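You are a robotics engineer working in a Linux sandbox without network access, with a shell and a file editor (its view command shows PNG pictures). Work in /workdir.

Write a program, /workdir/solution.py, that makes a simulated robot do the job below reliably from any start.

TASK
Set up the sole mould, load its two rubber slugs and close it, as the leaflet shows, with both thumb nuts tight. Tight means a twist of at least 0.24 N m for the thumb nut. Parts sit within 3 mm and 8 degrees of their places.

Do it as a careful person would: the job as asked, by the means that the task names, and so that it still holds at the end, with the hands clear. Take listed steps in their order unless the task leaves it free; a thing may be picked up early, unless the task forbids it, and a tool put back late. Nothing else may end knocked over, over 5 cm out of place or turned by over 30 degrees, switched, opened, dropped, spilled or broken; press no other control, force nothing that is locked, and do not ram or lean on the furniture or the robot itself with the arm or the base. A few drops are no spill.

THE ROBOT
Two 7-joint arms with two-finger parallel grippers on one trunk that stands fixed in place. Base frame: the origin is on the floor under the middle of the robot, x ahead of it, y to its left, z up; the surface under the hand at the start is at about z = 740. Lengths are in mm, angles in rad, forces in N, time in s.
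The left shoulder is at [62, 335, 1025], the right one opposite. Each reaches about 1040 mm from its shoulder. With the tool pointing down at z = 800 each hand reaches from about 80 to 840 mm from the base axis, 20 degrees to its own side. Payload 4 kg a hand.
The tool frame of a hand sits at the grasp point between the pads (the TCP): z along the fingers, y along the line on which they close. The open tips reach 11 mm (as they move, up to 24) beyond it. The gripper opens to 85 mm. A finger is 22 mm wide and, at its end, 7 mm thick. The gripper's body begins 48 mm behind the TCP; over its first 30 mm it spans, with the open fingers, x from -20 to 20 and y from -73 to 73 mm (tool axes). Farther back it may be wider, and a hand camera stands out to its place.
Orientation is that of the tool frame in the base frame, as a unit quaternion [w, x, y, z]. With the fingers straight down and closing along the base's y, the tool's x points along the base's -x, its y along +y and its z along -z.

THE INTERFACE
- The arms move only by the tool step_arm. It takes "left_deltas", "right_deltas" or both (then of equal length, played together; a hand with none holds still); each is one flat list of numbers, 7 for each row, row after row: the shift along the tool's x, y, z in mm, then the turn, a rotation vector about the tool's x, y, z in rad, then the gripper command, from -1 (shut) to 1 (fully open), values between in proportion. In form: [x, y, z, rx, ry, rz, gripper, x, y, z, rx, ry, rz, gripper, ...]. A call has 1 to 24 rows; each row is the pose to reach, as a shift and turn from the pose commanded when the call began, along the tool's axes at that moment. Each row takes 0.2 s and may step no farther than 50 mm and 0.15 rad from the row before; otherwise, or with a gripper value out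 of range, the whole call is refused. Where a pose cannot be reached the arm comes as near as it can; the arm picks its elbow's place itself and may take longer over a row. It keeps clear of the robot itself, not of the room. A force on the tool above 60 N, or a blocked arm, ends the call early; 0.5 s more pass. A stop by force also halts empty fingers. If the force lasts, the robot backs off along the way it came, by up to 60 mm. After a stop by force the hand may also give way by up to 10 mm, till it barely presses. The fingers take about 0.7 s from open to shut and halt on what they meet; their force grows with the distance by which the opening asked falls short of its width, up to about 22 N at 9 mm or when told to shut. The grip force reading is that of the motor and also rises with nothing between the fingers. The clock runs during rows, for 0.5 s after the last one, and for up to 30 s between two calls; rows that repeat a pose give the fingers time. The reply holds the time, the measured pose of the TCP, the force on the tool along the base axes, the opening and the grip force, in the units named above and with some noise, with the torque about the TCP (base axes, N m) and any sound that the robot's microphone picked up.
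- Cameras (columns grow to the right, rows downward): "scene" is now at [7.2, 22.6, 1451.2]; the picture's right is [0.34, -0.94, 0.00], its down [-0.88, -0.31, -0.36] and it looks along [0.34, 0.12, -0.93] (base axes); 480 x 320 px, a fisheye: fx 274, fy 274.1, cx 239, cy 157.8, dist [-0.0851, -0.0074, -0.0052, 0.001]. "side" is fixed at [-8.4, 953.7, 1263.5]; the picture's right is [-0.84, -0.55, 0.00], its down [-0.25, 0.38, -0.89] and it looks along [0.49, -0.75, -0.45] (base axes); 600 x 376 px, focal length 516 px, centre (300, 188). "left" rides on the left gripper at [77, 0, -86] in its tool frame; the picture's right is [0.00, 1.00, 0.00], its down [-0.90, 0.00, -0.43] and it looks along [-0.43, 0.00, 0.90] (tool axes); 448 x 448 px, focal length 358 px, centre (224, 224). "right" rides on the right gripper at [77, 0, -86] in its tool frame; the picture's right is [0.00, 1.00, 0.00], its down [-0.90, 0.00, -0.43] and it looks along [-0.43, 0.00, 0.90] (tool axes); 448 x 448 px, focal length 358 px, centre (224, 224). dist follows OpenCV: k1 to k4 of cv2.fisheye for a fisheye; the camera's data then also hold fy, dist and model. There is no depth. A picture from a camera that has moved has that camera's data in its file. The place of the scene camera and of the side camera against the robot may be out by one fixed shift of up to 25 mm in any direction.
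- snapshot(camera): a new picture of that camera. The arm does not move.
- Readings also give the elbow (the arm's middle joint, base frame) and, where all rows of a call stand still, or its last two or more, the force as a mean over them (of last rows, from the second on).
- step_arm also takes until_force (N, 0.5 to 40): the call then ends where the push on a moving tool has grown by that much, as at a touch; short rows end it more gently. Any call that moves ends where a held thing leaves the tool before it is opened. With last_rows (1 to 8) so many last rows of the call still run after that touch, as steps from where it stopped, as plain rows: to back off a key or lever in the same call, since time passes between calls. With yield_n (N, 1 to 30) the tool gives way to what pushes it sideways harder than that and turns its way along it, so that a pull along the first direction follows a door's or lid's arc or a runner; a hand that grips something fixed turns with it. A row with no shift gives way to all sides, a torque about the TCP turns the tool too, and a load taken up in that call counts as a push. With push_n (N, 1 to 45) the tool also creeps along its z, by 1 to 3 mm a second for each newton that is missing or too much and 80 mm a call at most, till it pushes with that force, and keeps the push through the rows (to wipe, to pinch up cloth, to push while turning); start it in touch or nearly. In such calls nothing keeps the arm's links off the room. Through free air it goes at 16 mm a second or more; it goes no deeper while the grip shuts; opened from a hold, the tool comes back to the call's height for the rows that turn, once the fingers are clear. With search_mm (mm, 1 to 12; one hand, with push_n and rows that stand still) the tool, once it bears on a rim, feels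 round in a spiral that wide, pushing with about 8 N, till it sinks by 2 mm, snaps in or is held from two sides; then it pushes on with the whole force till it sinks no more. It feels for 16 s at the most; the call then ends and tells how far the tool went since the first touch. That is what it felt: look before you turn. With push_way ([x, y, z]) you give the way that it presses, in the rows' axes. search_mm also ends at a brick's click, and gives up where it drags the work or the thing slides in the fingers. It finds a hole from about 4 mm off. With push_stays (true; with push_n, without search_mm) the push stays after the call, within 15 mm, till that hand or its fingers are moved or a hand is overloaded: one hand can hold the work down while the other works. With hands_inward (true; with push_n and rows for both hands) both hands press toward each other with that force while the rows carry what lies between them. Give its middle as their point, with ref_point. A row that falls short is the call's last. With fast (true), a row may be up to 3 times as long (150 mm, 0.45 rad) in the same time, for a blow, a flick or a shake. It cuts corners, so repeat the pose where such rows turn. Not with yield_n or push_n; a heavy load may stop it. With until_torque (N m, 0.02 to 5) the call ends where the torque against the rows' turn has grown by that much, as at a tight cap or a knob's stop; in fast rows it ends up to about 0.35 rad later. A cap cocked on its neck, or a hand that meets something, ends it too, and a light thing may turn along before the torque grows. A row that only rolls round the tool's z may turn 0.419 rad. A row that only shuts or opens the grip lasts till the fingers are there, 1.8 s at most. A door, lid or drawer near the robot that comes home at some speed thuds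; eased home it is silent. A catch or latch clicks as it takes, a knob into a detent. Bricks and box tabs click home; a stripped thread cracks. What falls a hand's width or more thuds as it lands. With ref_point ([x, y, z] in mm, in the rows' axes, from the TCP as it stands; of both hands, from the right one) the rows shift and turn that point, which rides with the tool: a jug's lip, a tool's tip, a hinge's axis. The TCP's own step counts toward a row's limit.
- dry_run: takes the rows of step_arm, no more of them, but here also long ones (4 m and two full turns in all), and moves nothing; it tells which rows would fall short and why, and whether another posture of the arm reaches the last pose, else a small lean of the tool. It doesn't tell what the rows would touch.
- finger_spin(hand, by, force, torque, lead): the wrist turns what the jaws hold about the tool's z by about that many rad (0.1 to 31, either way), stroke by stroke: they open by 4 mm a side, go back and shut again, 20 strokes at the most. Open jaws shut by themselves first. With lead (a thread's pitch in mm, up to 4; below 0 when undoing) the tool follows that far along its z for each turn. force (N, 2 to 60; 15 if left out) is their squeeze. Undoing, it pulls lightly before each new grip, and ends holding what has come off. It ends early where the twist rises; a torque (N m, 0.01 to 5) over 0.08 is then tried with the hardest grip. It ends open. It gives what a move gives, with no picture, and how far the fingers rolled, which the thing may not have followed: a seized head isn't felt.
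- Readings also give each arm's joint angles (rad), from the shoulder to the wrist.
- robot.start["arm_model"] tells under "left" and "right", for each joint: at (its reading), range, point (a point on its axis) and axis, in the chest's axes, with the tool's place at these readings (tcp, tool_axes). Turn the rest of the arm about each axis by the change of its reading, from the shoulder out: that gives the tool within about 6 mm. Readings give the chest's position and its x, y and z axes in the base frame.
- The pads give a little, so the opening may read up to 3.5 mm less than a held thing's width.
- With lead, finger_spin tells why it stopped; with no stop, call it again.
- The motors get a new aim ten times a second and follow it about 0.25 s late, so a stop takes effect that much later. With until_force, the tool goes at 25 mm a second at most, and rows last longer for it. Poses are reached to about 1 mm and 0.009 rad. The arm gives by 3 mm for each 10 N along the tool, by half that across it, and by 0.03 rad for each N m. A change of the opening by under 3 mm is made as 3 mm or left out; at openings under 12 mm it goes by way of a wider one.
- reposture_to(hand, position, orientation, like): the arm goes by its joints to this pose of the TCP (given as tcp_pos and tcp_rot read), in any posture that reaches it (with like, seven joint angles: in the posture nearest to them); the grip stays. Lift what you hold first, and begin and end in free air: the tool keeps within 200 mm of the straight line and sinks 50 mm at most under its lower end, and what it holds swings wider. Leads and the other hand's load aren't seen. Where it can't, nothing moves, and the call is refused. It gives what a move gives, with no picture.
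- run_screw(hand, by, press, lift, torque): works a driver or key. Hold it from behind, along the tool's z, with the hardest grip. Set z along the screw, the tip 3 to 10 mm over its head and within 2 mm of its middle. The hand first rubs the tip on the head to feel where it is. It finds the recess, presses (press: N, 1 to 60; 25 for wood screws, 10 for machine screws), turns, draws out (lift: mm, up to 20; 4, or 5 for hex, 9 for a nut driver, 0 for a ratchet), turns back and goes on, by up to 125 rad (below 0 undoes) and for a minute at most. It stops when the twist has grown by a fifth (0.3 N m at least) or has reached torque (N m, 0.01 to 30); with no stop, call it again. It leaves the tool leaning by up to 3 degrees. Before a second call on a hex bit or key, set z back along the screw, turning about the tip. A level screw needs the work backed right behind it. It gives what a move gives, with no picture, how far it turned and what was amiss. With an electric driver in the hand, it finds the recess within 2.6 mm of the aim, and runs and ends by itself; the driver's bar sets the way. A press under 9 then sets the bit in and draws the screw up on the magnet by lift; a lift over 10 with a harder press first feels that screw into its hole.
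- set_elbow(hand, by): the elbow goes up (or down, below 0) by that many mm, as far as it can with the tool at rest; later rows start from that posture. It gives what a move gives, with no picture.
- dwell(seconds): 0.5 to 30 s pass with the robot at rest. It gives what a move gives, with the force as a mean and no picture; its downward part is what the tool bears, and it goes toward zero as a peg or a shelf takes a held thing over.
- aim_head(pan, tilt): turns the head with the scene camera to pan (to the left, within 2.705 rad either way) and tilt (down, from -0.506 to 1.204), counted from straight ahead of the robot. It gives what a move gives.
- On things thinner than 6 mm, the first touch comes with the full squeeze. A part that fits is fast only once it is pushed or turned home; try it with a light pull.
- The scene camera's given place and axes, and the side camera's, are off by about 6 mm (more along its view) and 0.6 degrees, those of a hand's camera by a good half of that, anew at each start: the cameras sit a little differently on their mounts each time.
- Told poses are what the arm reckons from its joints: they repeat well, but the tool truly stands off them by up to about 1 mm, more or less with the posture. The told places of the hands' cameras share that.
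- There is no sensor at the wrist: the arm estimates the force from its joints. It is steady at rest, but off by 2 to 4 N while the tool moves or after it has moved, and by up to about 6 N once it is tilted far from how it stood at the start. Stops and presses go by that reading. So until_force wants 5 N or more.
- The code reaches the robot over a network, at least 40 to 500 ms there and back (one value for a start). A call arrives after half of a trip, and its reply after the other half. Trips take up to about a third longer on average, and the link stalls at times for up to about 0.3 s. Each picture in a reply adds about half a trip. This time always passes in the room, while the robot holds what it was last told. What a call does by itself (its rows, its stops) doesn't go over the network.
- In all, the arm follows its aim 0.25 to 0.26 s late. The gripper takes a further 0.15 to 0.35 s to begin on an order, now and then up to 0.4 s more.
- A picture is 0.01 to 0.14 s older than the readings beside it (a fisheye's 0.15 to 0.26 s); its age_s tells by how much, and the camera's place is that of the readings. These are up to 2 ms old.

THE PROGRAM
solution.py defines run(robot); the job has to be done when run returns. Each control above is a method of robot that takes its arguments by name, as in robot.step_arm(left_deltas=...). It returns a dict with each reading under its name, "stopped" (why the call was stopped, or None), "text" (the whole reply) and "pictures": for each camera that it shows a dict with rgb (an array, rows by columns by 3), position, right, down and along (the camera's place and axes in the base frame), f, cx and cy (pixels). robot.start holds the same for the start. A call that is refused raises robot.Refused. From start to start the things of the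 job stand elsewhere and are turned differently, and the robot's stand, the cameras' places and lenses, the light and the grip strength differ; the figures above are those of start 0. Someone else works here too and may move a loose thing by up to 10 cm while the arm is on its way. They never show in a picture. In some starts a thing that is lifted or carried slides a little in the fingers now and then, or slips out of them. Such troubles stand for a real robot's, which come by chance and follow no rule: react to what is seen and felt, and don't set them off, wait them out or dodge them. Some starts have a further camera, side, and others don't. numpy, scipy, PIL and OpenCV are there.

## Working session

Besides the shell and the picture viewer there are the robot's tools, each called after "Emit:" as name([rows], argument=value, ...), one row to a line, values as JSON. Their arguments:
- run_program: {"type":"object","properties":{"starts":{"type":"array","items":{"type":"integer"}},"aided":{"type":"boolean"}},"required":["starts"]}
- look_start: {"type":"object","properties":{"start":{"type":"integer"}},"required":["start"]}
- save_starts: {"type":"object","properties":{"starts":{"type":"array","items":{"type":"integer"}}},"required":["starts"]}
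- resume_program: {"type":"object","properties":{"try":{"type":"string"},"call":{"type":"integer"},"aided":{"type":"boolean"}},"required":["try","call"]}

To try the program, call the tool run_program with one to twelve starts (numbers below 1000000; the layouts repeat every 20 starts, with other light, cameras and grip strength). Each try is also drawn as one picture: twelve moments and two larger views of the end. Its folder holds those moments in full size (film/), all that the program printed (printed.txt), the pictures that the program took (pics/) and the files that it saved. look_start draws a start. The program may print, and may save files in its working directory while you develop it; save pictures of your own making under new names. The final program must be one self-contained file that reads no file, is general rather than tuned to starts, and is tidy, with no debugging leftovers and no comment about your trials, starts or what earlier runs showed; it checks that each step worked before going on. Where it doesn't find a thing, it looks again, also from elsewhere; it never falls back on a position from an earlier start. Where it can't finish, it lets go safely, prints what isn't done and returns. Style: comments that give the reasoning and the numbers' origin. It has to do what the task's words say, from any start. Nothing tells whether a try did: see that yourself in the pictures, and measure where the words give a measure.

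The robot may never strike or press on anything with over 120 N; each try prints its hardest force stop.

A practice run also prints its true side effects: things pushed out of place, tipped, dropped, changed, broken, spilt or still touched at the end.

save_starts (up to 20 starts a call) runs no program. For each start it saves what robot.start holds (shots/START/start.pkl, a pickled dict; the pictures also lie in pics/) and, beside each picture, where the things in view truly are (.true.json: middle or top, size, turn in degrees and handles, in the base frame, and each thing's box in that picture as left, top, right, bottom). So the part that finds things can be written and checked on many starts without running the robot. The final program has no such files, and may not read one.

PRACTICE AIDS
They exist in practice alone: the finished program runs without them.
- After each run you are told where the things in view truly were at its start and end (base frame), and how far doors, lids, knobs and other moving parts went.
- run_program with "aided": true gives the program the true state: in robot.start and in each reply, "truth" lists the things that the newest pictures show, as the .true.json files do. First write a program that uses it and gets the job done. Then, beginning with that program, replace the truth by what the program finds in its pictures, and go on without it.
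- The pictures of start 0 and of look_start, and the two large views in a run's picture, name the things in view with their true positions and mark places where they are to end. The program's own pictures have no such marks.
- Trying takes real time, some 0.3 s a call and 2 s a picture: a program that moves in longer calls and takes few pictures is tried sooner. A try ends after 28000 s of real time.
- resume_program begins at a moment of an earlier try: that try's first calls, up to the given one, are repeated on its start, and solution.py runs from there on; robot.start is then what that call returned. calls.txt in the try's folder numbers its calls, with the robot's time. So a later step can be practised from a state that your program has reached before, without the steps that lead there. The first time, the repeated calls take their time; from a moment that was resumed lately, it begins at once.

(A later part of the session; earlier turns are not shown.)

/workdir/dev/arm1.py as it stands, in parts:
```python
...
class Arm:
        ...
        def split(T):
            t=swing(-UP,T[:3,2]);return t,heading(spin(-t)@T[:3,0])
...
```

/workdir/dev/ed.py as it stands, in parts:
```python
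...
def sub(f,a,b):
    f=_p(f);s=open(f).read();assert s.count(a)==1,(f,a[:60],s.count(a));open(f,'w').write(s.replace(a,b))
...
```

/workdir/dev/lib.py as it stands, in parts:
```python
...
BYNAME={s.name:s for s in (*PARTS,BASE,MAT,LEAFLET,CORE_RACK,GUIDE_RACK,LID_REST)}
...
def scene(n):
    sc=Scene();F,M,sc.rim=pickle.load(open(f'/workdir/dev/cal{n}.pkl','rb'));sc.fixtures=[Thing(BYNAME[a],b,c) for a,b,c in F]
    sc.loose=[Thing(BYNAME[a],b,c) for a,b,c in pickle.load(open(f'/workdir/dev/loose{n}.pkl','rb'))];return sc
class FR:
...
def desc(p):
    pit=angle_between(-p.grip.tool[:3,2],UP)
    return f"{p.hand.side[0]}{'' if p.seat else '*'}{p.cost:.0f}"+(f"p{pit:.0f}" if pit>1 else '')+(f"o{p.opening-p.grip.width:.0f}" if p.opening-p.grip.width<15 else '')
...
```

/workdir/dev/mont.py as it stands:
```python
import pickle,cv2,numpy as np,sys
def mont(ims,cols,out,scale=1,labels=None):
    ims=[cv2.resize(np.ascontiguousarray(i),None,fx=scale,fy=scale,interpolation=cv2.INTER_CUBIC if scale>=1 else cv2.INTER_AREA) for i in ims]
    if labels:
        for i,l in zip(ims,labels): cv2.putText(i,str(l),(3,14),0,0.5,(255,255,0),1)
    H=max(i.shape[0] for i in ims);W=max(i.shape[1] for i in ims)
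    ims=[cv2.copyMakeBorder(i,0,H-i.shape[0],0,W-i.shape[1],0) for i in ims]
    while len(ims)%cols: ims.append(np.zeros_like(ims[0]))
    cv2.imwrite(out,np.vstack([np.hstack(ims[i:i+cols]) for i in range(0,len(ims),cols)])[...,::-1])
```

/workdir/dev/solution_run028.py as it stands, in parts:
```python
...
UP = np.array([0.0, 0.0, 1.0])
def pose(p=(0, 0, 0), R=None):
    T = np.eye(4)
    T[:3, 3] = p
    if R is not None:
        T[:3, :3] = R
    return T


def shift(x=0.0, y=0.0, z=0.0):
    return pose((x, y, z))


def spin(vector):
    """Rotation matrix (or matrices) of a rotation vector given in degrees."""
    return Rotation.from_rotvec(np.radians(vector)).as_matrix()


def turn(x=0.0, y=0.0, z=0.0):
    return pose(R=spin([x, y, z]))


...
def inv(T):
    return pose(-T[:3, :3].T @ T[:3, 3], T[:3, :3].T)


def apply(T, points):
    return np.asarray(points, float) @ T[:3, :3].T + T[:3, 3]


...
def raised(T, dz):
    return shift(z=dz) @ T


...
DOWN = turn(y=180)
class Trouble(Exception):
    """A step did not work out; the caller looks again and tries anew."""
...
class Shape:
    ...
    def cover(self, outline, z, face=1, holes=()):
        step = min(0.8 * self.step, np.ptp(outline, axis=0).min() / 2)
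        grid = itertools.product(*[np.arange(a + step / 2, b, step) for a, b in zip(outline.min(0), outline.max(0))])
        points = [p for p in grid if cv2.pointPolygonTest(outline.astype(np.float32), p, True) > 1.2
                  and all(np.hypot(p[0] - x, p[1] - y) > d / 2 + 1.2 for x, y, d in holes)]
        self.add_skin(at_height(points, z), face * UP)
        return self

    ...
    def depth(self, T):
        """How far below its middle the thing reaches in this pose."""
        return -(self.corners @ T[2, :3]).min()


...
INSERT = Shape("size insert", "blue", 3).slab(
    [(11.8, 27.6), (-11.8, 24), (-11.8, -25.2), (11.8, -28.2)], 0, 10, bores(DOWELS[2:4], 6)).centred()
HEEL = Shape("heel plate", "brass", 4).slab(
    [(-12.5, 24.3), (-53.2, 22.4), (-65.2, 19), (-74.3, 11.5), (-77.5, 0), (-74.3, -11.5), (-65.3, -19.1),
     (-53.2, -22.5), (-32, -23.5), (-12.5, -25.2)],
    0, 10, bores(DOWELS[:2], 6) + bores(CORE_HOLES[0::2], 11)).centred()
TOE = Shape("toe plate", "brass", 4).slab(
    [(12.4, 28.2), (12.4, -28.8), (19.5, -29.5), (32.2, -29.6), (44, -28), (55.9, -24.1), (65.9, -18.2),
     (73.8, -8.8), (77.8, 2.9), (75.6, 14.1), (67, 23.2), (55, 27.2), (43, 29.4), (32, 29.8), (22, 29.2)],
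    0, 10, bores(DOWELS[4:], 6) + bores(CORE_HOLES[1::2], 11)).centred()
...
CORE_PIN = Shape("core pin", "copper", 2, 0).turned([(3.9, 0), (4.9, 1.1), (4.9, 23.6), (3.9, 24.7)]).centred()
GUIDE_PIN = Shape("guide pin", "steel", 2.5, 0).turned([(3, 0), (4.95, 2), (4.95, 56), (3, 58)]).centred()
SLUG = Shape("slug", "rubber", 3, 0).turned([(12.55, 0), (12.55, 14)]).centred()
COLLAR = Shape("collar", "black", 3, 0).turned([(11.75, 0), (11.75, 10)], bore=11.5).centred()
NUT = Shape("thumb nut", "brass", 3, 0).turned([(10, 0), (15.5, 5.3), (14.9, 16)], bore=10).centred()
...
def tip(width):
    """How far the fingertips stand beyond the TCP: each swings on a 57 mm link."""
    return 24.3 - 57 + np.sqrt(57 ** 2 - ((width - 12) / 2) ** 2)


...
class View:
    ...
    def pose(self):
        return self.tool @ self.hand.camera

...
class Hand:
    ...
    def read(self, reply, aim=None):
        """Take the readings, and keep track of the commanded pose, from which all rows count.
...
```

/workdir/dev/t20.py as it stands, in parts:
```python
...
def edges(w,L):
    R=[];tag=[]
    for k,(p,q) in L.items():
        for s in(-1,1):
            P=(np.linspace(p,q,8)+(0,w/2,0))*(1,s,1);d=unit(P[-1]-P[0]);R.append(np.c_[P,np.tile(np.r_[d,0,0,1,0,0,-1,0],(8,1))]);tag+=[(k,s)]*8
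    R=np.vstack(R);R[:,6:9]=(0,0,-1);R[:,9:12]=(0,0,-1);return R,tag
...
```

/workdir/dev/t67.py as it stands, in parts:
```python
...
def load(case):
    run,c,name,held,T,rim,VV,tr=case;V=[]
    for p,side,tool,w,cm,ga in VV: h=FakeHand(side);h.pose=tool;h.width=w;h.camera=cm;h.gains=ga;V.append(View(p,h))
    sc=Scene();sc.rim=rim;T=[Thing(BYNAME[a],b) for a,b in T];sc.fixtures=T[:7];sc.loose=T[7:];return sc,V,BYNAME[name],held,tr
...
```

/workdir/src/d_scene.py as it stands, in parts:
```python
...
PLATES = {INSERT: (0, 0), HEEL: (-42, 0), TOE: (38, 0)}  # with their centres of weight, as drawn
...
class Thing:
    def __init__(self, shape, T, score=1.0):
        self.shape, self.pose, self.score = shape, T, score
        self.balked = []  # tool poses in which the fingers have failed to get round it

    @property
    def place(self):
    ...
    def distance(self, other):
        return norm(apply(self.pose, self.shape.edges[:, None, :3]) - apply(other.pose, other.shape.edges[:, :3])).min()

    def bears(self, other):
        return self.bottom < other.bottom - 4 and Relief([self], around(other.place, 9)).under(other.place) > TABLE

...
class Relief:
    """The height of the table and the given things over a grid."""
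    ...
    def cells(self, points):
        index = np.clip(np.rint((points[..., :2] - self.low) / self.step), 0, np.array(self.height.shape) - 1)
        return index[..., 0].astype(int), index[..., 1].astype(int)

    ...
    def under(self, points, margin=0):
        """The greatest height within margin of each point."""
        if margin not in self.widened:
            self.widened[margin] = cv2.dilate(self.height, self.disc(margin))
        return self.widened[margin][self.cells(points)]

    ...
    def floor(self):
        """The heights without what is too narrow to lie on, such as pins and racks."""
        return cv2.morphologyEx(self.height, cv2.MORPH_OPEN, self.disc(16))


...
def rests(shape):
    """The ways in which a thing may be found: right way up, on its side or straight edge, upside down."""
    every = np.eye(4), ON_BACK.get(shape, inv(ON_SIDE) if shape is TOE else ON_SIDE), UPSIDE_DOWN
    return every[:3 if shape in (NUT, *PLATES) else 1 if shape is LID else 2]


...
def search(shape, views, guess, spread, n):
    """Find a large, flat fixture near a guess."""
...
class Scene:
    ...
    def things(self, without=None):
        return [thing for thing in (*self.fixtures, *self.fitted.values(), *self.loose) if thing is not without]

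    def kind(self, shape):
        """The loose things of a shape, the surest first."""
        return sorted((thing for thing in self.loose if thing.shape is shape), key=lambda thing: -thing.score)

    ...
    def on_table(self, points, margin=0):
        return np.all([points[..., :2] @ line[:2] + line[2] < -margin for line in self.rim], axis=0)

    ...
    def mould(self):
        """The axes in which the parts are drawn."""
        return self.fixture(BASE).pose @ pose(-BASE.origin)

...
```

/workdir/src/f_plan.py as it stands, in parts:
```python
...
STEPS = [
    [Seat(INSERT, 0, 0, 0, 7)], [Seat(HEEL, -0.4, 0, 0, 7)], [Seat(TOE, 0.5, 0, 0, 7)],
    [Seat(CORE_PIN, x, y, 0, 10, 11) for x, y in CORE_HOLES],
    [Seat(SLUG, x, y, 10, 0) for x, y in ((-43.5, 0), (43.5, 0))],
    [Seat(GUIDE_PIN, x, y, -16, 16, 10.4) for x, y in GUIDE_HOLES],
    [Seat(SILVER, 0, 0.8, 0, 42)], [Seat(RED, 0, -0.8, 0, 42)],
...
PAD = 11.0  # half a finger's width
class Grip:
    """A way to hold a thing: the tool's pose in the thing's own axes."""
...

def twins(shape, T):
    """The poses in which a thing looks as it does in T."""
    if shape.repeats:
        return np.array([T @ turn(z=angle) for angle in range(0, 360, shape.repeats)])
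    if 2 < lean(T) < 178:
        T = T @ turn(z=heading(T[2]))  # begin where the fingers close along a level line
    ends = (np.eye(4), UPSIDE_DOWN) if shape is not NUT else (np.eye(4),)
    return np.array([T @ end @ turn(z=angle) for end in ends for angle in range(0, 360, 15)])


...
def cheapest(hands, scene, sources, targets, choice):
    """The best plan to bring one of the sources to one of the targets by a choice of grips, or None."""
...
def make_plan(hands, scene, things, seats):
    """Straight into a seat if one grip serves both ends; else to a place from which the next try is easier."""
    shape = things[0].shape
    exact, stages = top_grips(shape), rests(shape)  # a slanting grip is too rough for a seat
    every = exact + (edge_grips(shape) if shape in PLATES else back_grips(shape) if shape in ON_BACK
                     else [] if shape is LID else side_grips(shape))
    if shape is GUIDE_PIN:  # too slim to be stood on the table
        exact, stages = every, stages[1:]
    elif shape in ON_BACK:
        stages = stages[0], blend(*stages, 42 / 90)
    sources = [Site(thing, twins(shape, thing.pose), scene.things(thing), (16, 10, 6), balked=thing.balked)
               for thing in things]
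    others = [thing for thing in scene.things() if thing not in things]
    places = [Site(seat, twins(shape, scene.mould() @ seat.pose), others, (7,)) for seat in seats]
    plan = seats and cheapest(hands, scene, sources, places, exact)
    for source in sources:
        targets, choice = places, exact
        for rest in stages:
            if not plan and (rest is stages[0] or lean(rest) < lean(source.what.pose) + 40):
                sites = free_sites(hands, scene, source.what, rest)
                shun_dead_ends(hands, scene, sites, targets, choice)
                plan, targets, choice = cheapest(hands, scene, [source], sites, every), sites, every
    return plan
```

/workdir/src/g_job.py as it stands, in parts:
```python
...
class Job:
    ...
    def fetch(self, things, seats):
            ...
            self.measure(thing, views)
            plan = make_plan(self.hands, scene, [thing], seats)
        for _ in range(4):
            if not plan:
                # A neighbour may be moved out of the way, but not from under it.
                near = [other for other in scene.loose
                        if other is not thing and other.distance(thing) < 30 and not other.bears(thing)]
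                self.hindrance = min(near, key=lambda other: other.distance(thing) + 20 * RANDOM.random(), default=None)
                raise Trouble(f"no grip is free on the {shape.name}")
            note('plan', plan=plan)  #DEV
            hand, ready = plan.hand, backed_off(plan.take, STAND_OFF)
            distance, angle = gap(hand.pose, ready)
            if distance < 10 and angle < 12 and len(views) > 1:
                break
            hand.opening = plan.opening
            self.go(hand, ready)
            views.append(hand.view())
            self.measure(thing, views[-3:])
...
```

View /workdir/dev/o.png

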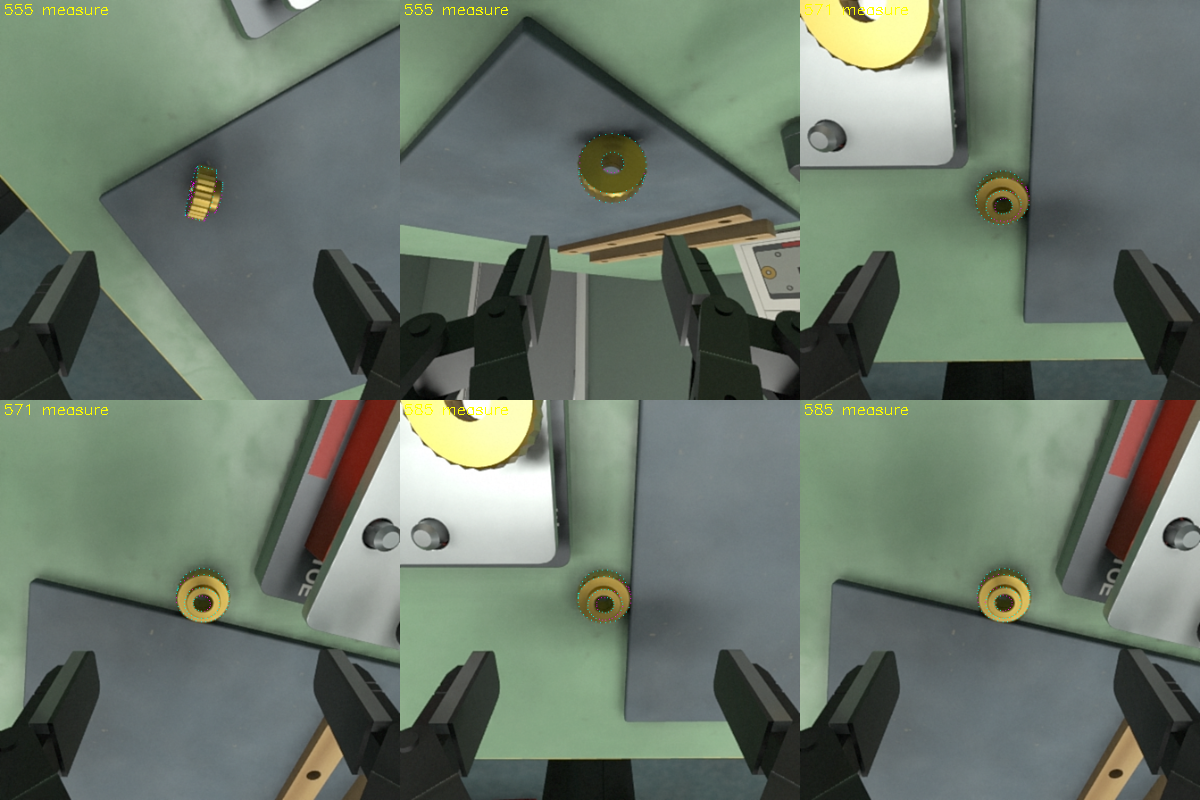

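```bash
cd /workdir; python3 - <<'E'
import glob,re,collections
C=collections.defaultdict(lambda:[0,0])
for f in sorted(glob.glob('runs/0[123][0-9]_start*/log.txt')):
    if f<'runs/017': continue
    key=None;held=None;inj=False
    for l in open(f):
        m=re.search(r' plan \w+ (.*) c[\d.]+ p(\d+) ',l)
        if m: key=(m[1],'slant' if int(m[2])>30 else 'top')
        if ' grasp ' in l: held=key;inj=False;C[held][0]+=1
        if 'INJECT' in l: inj=True
        if 'left the fingers' in l and not inj and held: C[held][1]+=1;held=None
for k in sorted(C): print(k,C[k])
E
ls dev/cal*.pkl dev/loose*.pkl | tr '\n' ' '; cat dev/par.sh; nproc
```

```text
('collar', 'top') [90, 1]
('core pin', 'slant') [16, 0]
('core pin', 'top') [334, 4]
('guide pin', 'slant') [79, 4]
('guide pin', 'top') [380, 8]
('heel plate', 'top') [123, 2]
('lid', 'top') [59, 0]
('red half', 'slant') [5, 0]
('red half', 'top') [74, 2]
('silver half', 'top') [78, 1]
('size insert', 'slant') [5, 0]
('size insert', 'top') [125, 1]
('slug', 'slant') [2, 0]
('slug', 'top') [162, 1]
('thumb nut', 'slant') [4, 1]
('thumb nut', 'top') [89, 1]
('toe plate', 'slant') [2, 0]
('toe plate', 'top') [117, 2]
dev/cal20.pkl dev/cal21.pkl dev/cal22.pkl dev/cal23.pkl dev/cal25.pkl dev/cal26.pkl dev/cal27.pkl dev/cal28.pkl dev/cal29.pkl dev/cal31.pkl dev/cal32.pkl dev/cal35.pkl dev/cal36.pkl dev/cal38.pkl dev/loose20.pkl dev/loose21.pkl dev/loose22.pkl dev/loose23.pkl dev/loose25.pkl dev/loose26.pkl dev/loose27.pkl dev/loose28.pkl dev/loose29.pkl dev/loose31.pkl dev/loose32.pkl dev/loose35.pkl dev/loose36.pkl dev/loose38.pkl export OMP_NUM_THREADS=1 OPENBLAS_NUM_THREADS=1
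(python3 $1 20 21 22 23 25 26 27 > o1.txt 2>&1 & python3 $1 28 29 31 32 35 36 38 > o2.txt 2>&1; wait); cat o1.txt o2.txt
2
```

```bash
cd /workdir/dev; cat > cover.py <<'E'
exec(open('/workdir/dev/lib.py').read())
import os
# cover.py layouts : random dropped parts; how often is there no plan.  env N samples, ONLY shape names, AGAIN=1 re-tests saved failures
def state(n,shape):
    sc=scene(n);sc.occupied=[]
    for step in STEPS:
        if step[0].shape is shape: seats=step;break
        for seat in step:
            sc.fitted[seat]=Thing(seat.shape,sc.mould()@seat.pose);k=sc.kind(seat.shape)
            if k: sc.loose.remove(k[0])
    k=sc.kind(shape)
    if k: sc.loose.remove(k[0])
    return sc,seats
def sample(sc,shape,rest,rng):
    rel=Relief(sc.things(),step=1.5);pts=np.vstack([shape.edges[:,:3],shape.skin[:,:3],shape.corners]);M=sc.mould()
    def ok(T):
        P=apply(T,pts);return (P[:,2]-rel.under(P)).min()>-0.3
    while True:
        p=apply(M,(rng.uniform(-330,330),rng.uniform(-170,135),0));level=float(rel.under(p))
        if not sc.on_table(p,40) or float(rel.floor()[rel.cells(p)])<level-1: continue
        T=shift(p[0],p[1],level+shape.depth(rest))@turn(z=rng.uniform(0,360))@rest
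        if not ok(T): continue
        if rng.random()<.7:
            d=spin(rng.uniform(0,360)*UP)[:,0]
            for i in range(120):
                U=pose(d)@T
                if not ok(U) or rel.under(U[:3,3],0)<level-1 or not sc.on_table(U[:3,3],40): break
                T=U
        return raised(T,rng.uniform(-.4,.3))
def chain(H,sc,shape,T,seats):
    th=Thing(shape,T);sc.loose.append(th);out=[]
    try:
        for i in range(5):
            p=make_plan(H,sc,[th],seats)
            if not p:
                near=[o for o in sc.loose if o is not th and o.distance(th)<30 and not o.bears(th)]
                return out+['hind' if near else 'NONE']
            out.append(desc(p))
            if p.seat: return out
            th.pose=p.goal
        return out+['LOOP']
    finally: sc.loose.remove(th)
if __name__=='__main__':
  R=FR();H=[Hand(R,k) for k in('left','right')]
  for n in map(int,sys.argv[1:]):
    rng=np.random.default_rng(n+int(os.environ.get('SEED',0)));bad=[];tot=0;t0=time.time()
    if os.environ.get('AGAIN'): cases=pickle.load(open(f'bad{n}.pkl','rb'))
    else:
        cases=[]
        for shape in (NUT,COLLAR,SLUG,CORE_PIN,GUIDE_PIN,INSERT,HEEL,TOE):
            if shape.name.split()[0] not in os.environ.get('ONLY',shape.name): continue
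            sc,seats=state(n,shape)
            for i,rest in enumerate(rests(shape)):
                if shape is GUIDE_PIN and i==0 or shape in PLATES and i==1: continue
                cases+=[(shape.name,i,sample(sc,shape,rest,rng)) for _ in range(int(os.environ.get('N',3)))]
    for name,i,T in cases:
        shape=BYNAME[name];sc,seats=state(n,shape);o=chain(H,sc,shape,T,seats);tot+=1
        if o[-1] in('NONE','LOOP'): bad.append((name,i,T));print(n,len(bad)-1,name,i,np.round(apply(inv(sc.mould()),T[:3,3])),' '.join(o),flush=True)
    if not os.environ.get('AGAIN'): pickle.dump(bad,open(f'bad{n}.pkl','wb'))
    print(f'# {n} {len(bad)}/{tot} {time.time()-t0:.0f}s',flush=True)
E
timeout 570 sh par.sh cover.py | cut -c1-120 | head -90
```

```text
(no output)
```

```bash
cd /workdir/dev; pkill -f cover.py; cat o1.txt o2.txt | cut -c1-120 | head -70
```

```text
20 0 collar 1 [ 27.  82. -12.] NONE
20 1 slug 1 [ 34. -79. -12.] NONE
# 20 2/48 92s
21 0 core pin 1 [168. 153. -19.] NONE
# 21 1/48 81s
# 22 0/48 108s
23 0 thumb nut 2 [ 37. 152. -16.] NONE
23 1 heel plate 2 [-117.  102.  -19.] NONE
23 2 heel plate 2 [ 123. -102.  -19.] NONE
# 23 3/48 106s
25 0 thumb nut 2 [-72.  82. -16.] NONE
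# 25 1/48 101s
26 0 core pin 1 [227. 123. -19.] NONE
28 0 core pin 0 [-45.  72. -11.] NONE
# 28 1/48 91s
29 0 thumb nut 2 [ 73. 159. -16.] NONE
29 1 collar 1 [ 95. -78. -12.] NONE
29 2 slug 1 [108.  77. -11.] NONE
29 3 core pin 1 [-145.  -48.  -19.] NONE
29 4 core pin 1 [-145.  -51.  -19.] NONE
# 29 5/48 98s
31 0 thumb nut 2 [61.  8. 42.] NONE
31 1 collar 1 [-79.  78. -13.] NONE
31 2 core pin 1 [ 75. 155. -19.] NONE
# 31 3/48 109s
32 0 thumb nut 1 [-65. 164.  -9.] NONE
# 32 1/48 107s
35 0 slug 1 [ 37. -79. -12.] NONE
35 1 core pin 0 [-51.  71. -12.] NONE
# 35 2/48 103s
36 0 collar 1 [-140.  -28.  -12.] NONE
```

```bash
cd /workdir; grep -n "def make_plan" -A 32 src/f_plan.py | cut -c1-150 | tail -14; python3 - <<'E'
exec(open('/workdir/dev/ed.py').read())
sub('f_plan.py','''def twins(shape, T):''','''def rough_grips(shape, T):
    """For a thing that lies cornered in the pose T: from above at any heading, even with the pads' edges.

    The squeeze may turn it rather than hold it, but that leaves it square to fingers that can get at it.
    """
    upright = pose(R=T[:3, :3])
    points, found = apply(upright, np.vstack([shape.edges[:, :3], shape.skin[:, :3]])), []
    for yaw, pitch, aside, share in itertools.product(range(0, 360, 15), (0, -18, 18, -34, 34), (0, -5, 5, -8.5, 8.5),
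                                                      (0.15, 0.32, 0.47)):
        z = points[:, 2].min() + share * np.ptp(points[:, 2]) + PAD * np.sin(np.radians(abs(pitch)))
        tips = turn(z=yaw) @ shift(aside, 0, z) @ turn(y=pitch) @ DOWN
        x, y, depth = apply(inv(tips), points).T
        between = y[(abs(x) < PAD) & (depth < 0)]
        if len(between) > 0.15 * len(points) and 8 < np.ptp(between) < 76:
            width = np.ptp(between)
            found.append(Grip(inv(upright) @ tips @ shift(0, between.min() + width / 2, -tip(width)), width,
                              abs(aside) / 4 + abs(pitch) / 15 + 4 * share))
    return found


def twins(shape, T):''')
sub('f_plan.py','''                plan, targets, choice = cheapest(hands, scene, [source], sites, every), sites, every
''','''                plan, targets, choice = cheapest(hands, scene, [source], sites, every), sites, every
        if not plan and source.what.cornered:
            plan = cheapest(hands, scene, [source], targets, rough_grips(shape, source.poses[0]))
''')
sub('d_scene.py','''        self.balked = []  # tool poses in which the fingers have failed to get round it
''','''        self.balked = []  # tool poses in which the fingers have failed to get round it
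        self.cornered = False  # none of the proper grips has been found free
''')
sub('g_job.py','''                raise Trouble(f"no grip is free on the {shape.name}")
            hand, ready''','''                thing.cornered = True
                raise Trouble(f"no grip is free on the {shape.name}")
            hand, ready''')
E
cd dev; sed -i 's/    th=Thing(shape,T);sc.loose.append(th);out=\[\]/    th=Thing(shape,T);th.cornered=True;sc.loose.append(th);out=[]/' cover.py
sed -i "s/        if o\[-1\] in('NONE','LOOP'): bad/        if os.environ.get('AGAIN') or o[-1] in('NONE','LOOP'): bad/" cover.py
export OMP_NUM_THREADS=1 OPENBLAS_NUM_THREADS=1 AGAIN=1; (timeout 500 python3 cover.py 20 21 23 25 35 > o1.txt 2>&1 & timeout 500 python3 cover.py 28 29 31 32 > o2.txt 2>&1; wait); cat o1.txt o2.txt | cut -c1-130
```

```text
255-        stages = stages[0], blend(*stages, 42 / 90)
256-    sources = [Site(thing, twins(shape, thing.pose), scene.things(thing), (16, 10, 6), balked=thing.balked)
257-               for thing in things]
258-    others = [thing for thing in scene.things() if thing not in things]
259-    places = [Site(seat, twins(shape, scene.mould() @ seat.pose), others, (7,)) for seat in seats]
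260-    plan = seats and cheapest(hands, scene, sources, places, exact)
261-    for source in sources:
262-        targets, choice = places, exact
263-        for rest in stages:
264-            if not plan and (rest is stages[0] or lean(rest) < lean(source.what.pose) + 40):
265-                sites = free_sites(hands, scene, source.what, rest)
266-                shun_dead_ends(hands, scene, sites, targets, choice)
267-                plan, targets, choice = cheapest(hands, scene, [source], sites, every), sites, every
268-    return plan
20 0 collar 1 [ 27.  82. -12.] l*4p90 r*6p45 r2
20 1 slug 1 [ 34. -79. -12.] r*4p90 l*6p45 l2
# 20 2/2 14s
21 0 core pin 1 [168. 153. -19.] r*5p80 l*6p45 l2
# 21 1/1 11s
23 0 thumb nut 2 [ 37. 152. -16.] r*5p162 r*7p135 l*7p55 l2
23 1 heel plate 2 [-117.  102.  -19.] l*4p180 l*9p145 r*10p45 r2
23 2 heel plate 2 [ 123. -102.  -19.] l*5p180o6 l*9p145 r*10p45 r2
# 23 3/3 32s
25 0 thumb nut 2 [-72.  82. -16.] l*4p180 l*7p135 l*9p55 l2
# 25 1/1 15s
35 0 slug 1 [ 37. -79. -12.] r*4p90 l*6p45 r2
35 1 core pin 0 [-51.  71. -12.] l*7 r2
# 35 2/2 35s
28 0 core pin 0 [-45.  72. -11.] l*7 r2
# 28 1/1 22s
29 0 thumb nut 2 [ 73. 159. -16.] l*5p162 l*6p135 l*6p55 r2
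29 1 collar 1 [ 95. -78. -12.] r*5p90 l*7p45 l2
29 2 slug 1 [108.  77. -11.] l*5p90 l*7p55 l2
29 3 core pin 1 [-145.  -48.  -19.] l*6p90 l*6p45 l2
29 4 core pin 1 [-145.  -51.  -19.] l*6p90 r*7p45 l2
# 29 5/5 81s
31 0 thumb nut 2 [61.  8. 42.] l*3p180 r*6p135 r*6p45 r2
31 1 collar 1 [-79.  78. -13.] l*5p90 r*6p45 r2
31 2 core pin 1 [ 75. 155. -19.] l*5p103 r*7p55 l2
# 31 3/3 32s
32 0 thumb nut 1 [-65. 164.  -9.] l*6p107 r*7p55 l2
# 32 1/1 9sTraceback (most recent call last):
  File "<stdin>", line 32, in <module>
  File "<string>", line 4, in sub
AssertionError: ('/workdir/src/g_job.py', '                raise Trouble(f"no grip is free on the {shap', 0)
```

```bash
cd /workdir && grep -n "no grip is free" -B 30 -A 12 src/g_job.py | cut -c1-140 | head -120
```

```text
172-        for give, n in (((0.7, 0.3, 0.5, 0.4, 0.8, 1.5), 12), ((3, 0.3, 3, 0.5, 7, 1.5), 100)):
173-            known, seeds = stiffness(give, axes), scatter(expected, n, give, axes)
174-            if level is not None:
175-                known[2, 2], seeds[:, 2, 3] = 1 / 0.15 ** 2, level
176-            fits.append(refine(shape, [view], best_of(shape, [view], seeds, known, seeds[[0] * n]), known, expected))
177-        (firm, firm_outline, _), (slid, slid_outline, _) = fits
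178-        T = slid if slid_outline > firm_outline + 0.1 else firm
179-        note('load', Thing(shape, T, max(firm_outline, slid_outline)), views=[view], rated=[f[1] for f in fits], off=(offsets(T[None], (
180-        hand.load.pose = inv(view.tool) @ T
181-        view.draw(shape.solids, T, 1.0)
182-
183-    # ---- handling ----
184-    def fetch(self, things, seats):
185-        """Take hold of one of the things; returns the plan for it."""
186-        scene, shape = self.scene, things[0].shape
187-        plan = make_plan(self.hands, scene, things, seats)
188-        thing = plan.thing if plan else things[0]
189-        if plan:
190-            side = heading(plan.take[:3, 0])
191-            views = [self.look([plan.hand], thing.place, CLOSE + shape.radius, (side - 80, side + 80))]
192-        else:
193-            views = self.look_closely(thing)
194-            self.measure(thing, views)
195-            plan = make_plan(self.hands, scene, [thing], seats)
196-        for _ in range(4):
197-            if not plan:
198-                # A neighbour may be moved out of the way, but not from under it.
199-                near = [other for other in scene.loose
200-                        if other is not thing and other.distance(thing) < 30 and not other.bears(thing)]
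201-                self.hindrance = min(near, key=lambda other: other.distance(thing) + 20 * RANDOM.random(), default=None)
202:                raise Trouble(f"no grip is free on the {shape.name}")
203-            note('plan', plan=plan)  #DEV
204-            hand, ready = plan.hand, backed_off(plan.take, STAND_OFF)
205-            distance, angle = gap(hand.pose, ready)
206-            if distance < 10 and angle < 12 and len(views) > 1:
207-                break
208-            hand.opening = plan.opening
209-            self.go(hand, ready)
210-            views.append(hand.view())
211-            self.measure(thing, views[-3:])
212-            plan = make_plan(self.hands, scene, [thing], seats)
213-        else:
214-            raise Trouble(f"the {shape.name} is hard to make out")
--
411-        options = []
412-        for rest in rests(load.shape)[:2]:
413-            for site in free_sites(self.hands, scene, thing, rest):
414-                costs = site.stances([hand], grip, relief)[1][0] + 9 * on_side(rest)
415-                options += [(cost, goal) for cost, goal in zip(costs, site.poses) if np.isfinite(cost)]
416-        if not options:
417-            raise Trouble(f"there is no room to put the {load.shape.name} down")
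418-        goal = min(options, key=lambda option: option[0])[1]
419-        self.deliver(Plan(0, hand, grip, thing, thing.pose, 0, None, goal))
420-
421-    def recover(self):
422-        """Leave both hands empty, and note where a part fell."""
423-        for hand in self.hands:
424-            self.audit_due |= self.surveyed and self.over_mould(hand.pose[:3, 3], 40)
425-            if hand.load and hand.width > hand.span - 5:
426-                self.set_down(hand)
427-            if hand.load:
428-                self.lost_at[hand.load.shape], hand.load = hand.pose @ hand.load.pose, None
429-
430-    def screw(self, seat):
431-        """Give the nut on a stud some two and a half turns, and tell how tight it is on its collar.
432-
433-        That is 2 if it took the twist without turning, 1 if it took it after turning, else 0.
434-        In longer spells of turning the hand drifts off the nut's height, so each begins with a new look.
435-        """
436-        scene = self.scene
437-        nut, seated = scene.fitted[seat], scene.mould()[2, 3] + ON_COLLAR + NUT.size[2] / 2
438-        site = Site(nut, twins(NUT, nut.pose), scene.things(nut), (12,))
439-        plan = cheapest(self.hands, scene, [site], [site], [make_grip(NUT, 0, 0, 0, 0, 0, HOLDS[NUT][0][4], 0)])
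440-        if not plan:
441:            raise Trouble("no grip is free on the thumb nut")
442-        hand = plan.hand
443-        hand.opening = plan.opening
444-        self.go(hand, raised(plan.take, STAND_OFF))
445-        if hand.feel(pose(self.sight_nut(hand, nut) - plan.lying[:3, 3]) @ plan.take, TOUCH):
446-            raise Trouble("the fingers did not get round the thumb nut")
447-        height = hand.pose[2, 3]  #DEV
448-        reply = self.robot.finger_spin(hand=hand.side, by=15.0, force=15, torque=TORQUE, lead=PITCH)
449-        hand.read(reply)
450-        rolled, stopped = reply["fingers rolled"], reply["stopped"] or ""
451-        note('spin', rolled=rolled, strokes=reply["strokes"], stopped=stopped[-22:], sunk=height - hand.pose[2, 3], xy=hand.pose[:2, 3] 
452-        nut.pose = raised(nut.pose, max(-PITCH * rolled / (2 * np.pi), min(seated - nut.place[2], 0)))
453-        hand.grip(max(hand.width, plan.opening))
```

```bash
cd /workdir && grep -n "cornered\|rough_grips\|PATIENCE" src/*.py | cut -c1-160; diff -r src src_ctx12 | head -150 | cut -c1-150
```

```text
src/d_scene.py:19:        self.cornered = False  # none of the proper grips has been found free
src/f_plan.py:114:def rough_grips(shape, T):
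src/f_plan.py:115:    """For a thing that lies cornered in the pose T: from above at any heading, even with the pads' edges.
src/f_plan.py:288:        if not plan and source.what.cornered:
src/f_plan.py:289:            plan = cheapest(hands, scene, [source], targets, rough_grips(shape, source.poses[0]))
src/g_job.py:11:PATIENCE = 16   # rounds without a further part fitted, before the job is given up
src/g_job.py:491:        while self.left_to_do() and idle < PATIENCE:
diff -r src/d_scene.py src_ctx12/d_scene.py
19d18
<         self.cornered = False  # none of the proper grips has been found free
414d412
<         self.occupied = []  # spots that should have been empty, but where a load met something
diff -r src/f_plan.py src_ctx12/f_plan.py
114,133d113
< def rough_grips(shape, T):
<     """For a thing that lies cornered in the pose T: from above at any heading, even with the pads' edges.
< 
<     The squeeze may turn it rather than hold it, but that leaves it square to fingers that can get at it.
<     """
<     upright = pose(R=T[:3, :3])
<     points, found = apply(upright, np.vstack([shape.edges[:, :3], shape.skin[:, :3]])), []
<     for yaw, pitch, aside, share in itertools.product(range(0, 360, 15), (0, -18, 18, -34, 34), (0, -5, 5, -8.5, 8.5),
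<                                                       (0.15, 0.32, 0.47)):
<         z = points[:, 2].min() + share * np.ptp(points[:, 2]) + PAD * np.sin(np.radians(abs(pitch)))
<         tips = turn(z=yaw) @ shift(aside, 0, z) @ turn(y=pitch) @ DOWN
<         x, y, depth = apply(inv(tips), points).T
<         between = y[(abs(x) < PAD) & (depth < 0)]
<         if len(between) > 0.15 * len(points) and 8 < np.ptp(between) < 76:
<             width = np.ptp(between)
<             found.append(Grip(inv(upright) @ tips @ shift(0, between.min() + width / 2, -tip(width)), width,
<                               abs(aside) / 4 + abs(pitch) / 15 + 4 * share))
<     return found
< 
< 
231,232d210
<     for spot in scene.occupied:
<         spots = spots[norm(spots - spot) > shape.radius + 70]
288,289d265
<         if not plan and source.what.cornered:
<             plan = cheapest(hands, scene, [source], targets, rough_grips(shape, source.poses[0]))
diff -r src/g_job.py src_ctx12/g_job.py
262,264c262
<         # Outside the mould someone may have put a part in the way: it would be 10 to 26 mm high.
<         height = entry + HOVER if plan.seat else 32
<         self.go(hand, raised(plan.leave, height))
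---
>         self.go(hand, raised(plan.leave, entry + HOVER))
266c264
<         hand.move(raised(goal, height - 3))
---
>         hand.move(raised(goal, entry + HOVER - 3))
278,281d275
<             # An early touch at spot after spot would only mean that the load has slid; then it is let go.
<             if not plan.seat and short > 7 and len(self.scene.occupied) < 4:
<                 self.scene.occupied.append(goal[:2, 3])
<                 raise Trouble(f"something is in the way of the {shape.name}")
325,326c319,320
<         A part on pins or in a hole is either home or far from it. A slug may be
<         3 mm out, less the 0.5 that a picture may be; newly laid, it has to do better.
---
>         A part on pins or in a hole is either home or far from it. A slug has
>         to be seen well within the 3 mm allowed before it first counts as fitted.
340c334
<         play = 3.5 if seat.entry else 2.5 if seat in scene.fitted else 1.6
---
>         play = 3.5 if seat.entry else 3 if seat in scene.fitted else 2
```

```bash
cd /workdir && sed -n 184,330p src/g_job.py | cut -c1-150
```

```text
    def fetch(self, things, seats):
        """Take hold of one of the things; returns the plan for it."""
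        scene, shape = self.scene, things[0].shape
        plan = make_plan(self.hands, scene, things, seats)
        thing = plan.thing if plan else things[0]
        if plan:
            side = heading(plan.take[:3, 0])
            views = [self.look([plan.hand], thing.place, CLOSE + shape.radius, (side - 80, side + 80))]
        else:
            views = self.look_closely(thing)
            self.measure(thing, views)
            plan = make_plan(self.hands, scene, [thing], seats)
        for _ in range(4):
            if not plan:
                # A neighbour may be moved out of the way, but not from under it.
                near = [other for other in scene.loose
                        if other is not thing and other.distance(thing) < 30 and not other.bears(thing)]
                self.hindrance = min(near, key=lambda other: other.distance(thing) + 20 * RANDOM.random(), default=None)
                raise Trouble(f"no grip is free on the {shape.name}")
            note('plan', plan=plan)  #DEV
            hand, ready = plan.hand, backed_off(plan.take, STAND_OFF)
            distance, angle = gap(hand.pose, ready)
            if distance < 10 and angle < 12 and len(views) > 1:
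                break
            hand.opening = plan.opening
            self.go(hand, ready)
            views.append(hand.view())
            self.measure(thing, views[-3:])
            plan = make_plan(self.hands, scene, [thing], seats)
        else:
            raise Trouble(f"the {shape.name} is hard to make out")
        hand.opening = plan.opening
        hand.move(ready)
        hand.feel(plan.take, TOUCH)
        short = gap(hand.pose, plan.take)[0]
        if short < 2.5:
            hand.grip(0)
        note('grasp', Thing(shape, plan.lying), short=short, width=hand.width, want=plan.grip.width, force=hand.force)  #DEV
        if short >= 2.5 or abs(hand.width - plan.grip.width) > 3.5:
            thing.balked.append(plan.take)
            # Fingers that close on air may have been sent for a mere likeness; these score under 0.65.
            if hand.width < plan.grip.width / 2 and (thing.score < 0.65 or len(thing.balked) > 2):
                self.miss(thing)
            hand.grip(plan.opening)
            hand.move(ready)
            raise Trouble(f"the fingers did not get round the {shape.name}")
        # Closing has centred the part between the pads.
        held = inv(hand.pose) @ plan.lying
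        hand.load, hand.span = Thing(shape, shift(y=inv(plan.grip.tool)[1, 3] - held[1, 3]) @ held), hand.width
        scene.loose.remove(thing)
        if not self.over_mould(thing.place):
            hand.move(raised(hand.aim, 20), 5)
        elif not self.lift(hand, self.scene.mould()[2, 3] + 62 - thing.bottom):
            self.let_go(hand)
            raise Trouble(f"the {shape.name} is caught in the mould")
        return plan

    def line_up(self, plan, resting=None):
        """The tool's pose that puts the load in its place; resting is how high above that it stands on something."""
        hand, scene, shape = plan.hand, self.scene, plan.thing.shape
        view = hand.view()
        scene.draw([view], scene.things())
        self.sight_load(hand, view, None if resting is None else plan.goal[2, 3] + resting)
        goal = plan.goal
        if plan.seat:
            goal = self.sight_mould([view]) @ inv(scene.mould()) @ goal
        if plan.seat and plan.seat.hole:
            # A plate has play on its dowels, so a pin is aimed at the hole itself.
            mouth = shift(*goal[:2, 3], goal[2, 3] - shape.size[2] / 2 + plan.seat.entry)
            goal = shift(*sight_rim(view, mouth, plan.seat.hole)[:2]) @ goal
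        held = view.tool @ hand.load.pose
        if not shape.repeats:  # a round thing needs no turn about its axis
            goal = pose(goal[:3, 3], spin(swing(held[:3, 2], goal[:3, 2])) @ held[:3, :3])
        return goal @ inv(hand.load.pose)

    def deliver(self, plan):
        """Carry the load to its place, lower it until it stands there, and let go."""
        hand, shape, entry = plan.hand, plan.thing.shape, plan.seat.entry if plan.seat else 0
        # Outside the mould someone may have put a part in the way: it would be 10 to 26 mm high.
        height = entry + HOVER if plan.seat else 32
        self.go(hand, raised(plan.leave, height))
        goal, force = self.line_up(plan), TOUCH
        hand.move(raised(goal, height - 3))
        foot = shape.corners[shape.corners[:, 2] < 1.5 - shape.size[2] / 2]
        for attempt in range(8):
            if hand.pose[2, 3] < goal[2, 3] + entry + 3 or not hand.sink(raised(goal, entry + 3), TOUCH):
                note('near', err=hand.pose[:3, 3] - goal[:3, 3] - (entry + 3) * UP)  #DEV
                hand.aim = hand.pose  # so the next rows make up for what joint friction has left
                hand.sink(raised(goal, -4), force, (4, entry + 4))
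                if plan.seat and plan.seat.hole and 4 < hand.pose[2, 3] - goal[2, 3] < entry - 1.2:
                    note('binds', err=hand.pose[:3, 3] - goal[:3, 3], force=hand.force)  #DEV
                    hand.sink(raised(goal, -3), 2 * TOUCH, (3,))  # a pin is apt to bind just inside its hole
            short = hand.pose[2, 3] - goal[2, 3]
            note('down', err=hand.pose[:3, 3] - goal[:3, 3], force=hand.force, width=hand.width)  #DEV
            # An early touch at spot after spot would only mean that the load has slid; then it is let go.
            if not plan.seat and short > 7 and len(self.scene.occupied) < 4:
                self.scene.occupied.append(goal[:2, 3])
                raise Trouble(f"something is in the way of the {shape.name}")
            # A slug has no hole, so it is in place unless the touch shows that it has slid in the fingers.
            if not plan.seat or (short < 2 and (entry or short > -1.2 or attempt)):
                break
            # What a small part stands on tells its height, which one picture alone does not.
            stands = not shape.repeats and (-1.2 < short - entry < 2.5 or not entry)
            goal = self.line_up(plan, entry if stands else None)
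            held = hand.pose @ hand.load.pose
            underside = abs(apply(held, foot * (1, 1, np.sign(held[2, 2])))[:, 2] - plan.goal[2, 3] + shape.size[2] / 2)
            note('under', low=underside.min(), high=underside.max())  #DEV
            # A part that is on its pins or in its hole already only has to be eased.
            engaged = underside.max() < entry - 2.5
            home = engaged and underside.max() < 3.5
            if home or not self.lift(hand, 6 if engaged else entry + 6 - underside.min()):
                break
            if shape.repeats:
                goal = self.line_up(plan)  # a long part tips in the fingers where it touches
            # Should the picture mislead, the later tries feel round its answer, by about the play in a hole.
            if attempt and entry:
                goal = shift(*circle(0.7 + 0.15 * attempt, n=8)[3 * attempt % 8]) @ goal
            if engaged:
                hand.feel(raised(goal, hand.pose[2, 3] - goal[2, 3]), 2 * TOUCH)
            else:
                hand.move(raised(goal, entry + 6))
            force = 2 * TOUCH if engaged else TOUCH
        else:
            raise Trouble(f"the {shape.name} does not go into its place")
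        return self.let_go(hand)

    def lift(self, hand, height):
        """Draw the load straight up; False if it is caught, for the base would come with it."""
        return not hand.feel(raised(hand.aim, height), 2 * TOUCH)

    def let_go(self, hand):
        thing = Thing(hand.load.shape, hand.pose @ hand.load.pose)
        self.scene.loose.append(thing)
        hand.load = None
        hand.grip(hand.width + 7.5)
        hand.move(backed_off(hand.aim, STAND_OFF), 8)
        return thing

    def sits(self, thing, seat, views):
        """Whether the pictures show the thing in the seat.

        A part on pins or in a hole is either home or far from it. A slug may be
        3 mm out, less the 0.5 that a picture may be; newly laid, it has to do better.
        """
        scene, shape = self.scene, thing.shape
        scene.draw(views, scene.things(thing))
        goal, known = scene.mould() @ seat.pose, stiffness((3, 3, 1, 2, 2, 3))
```

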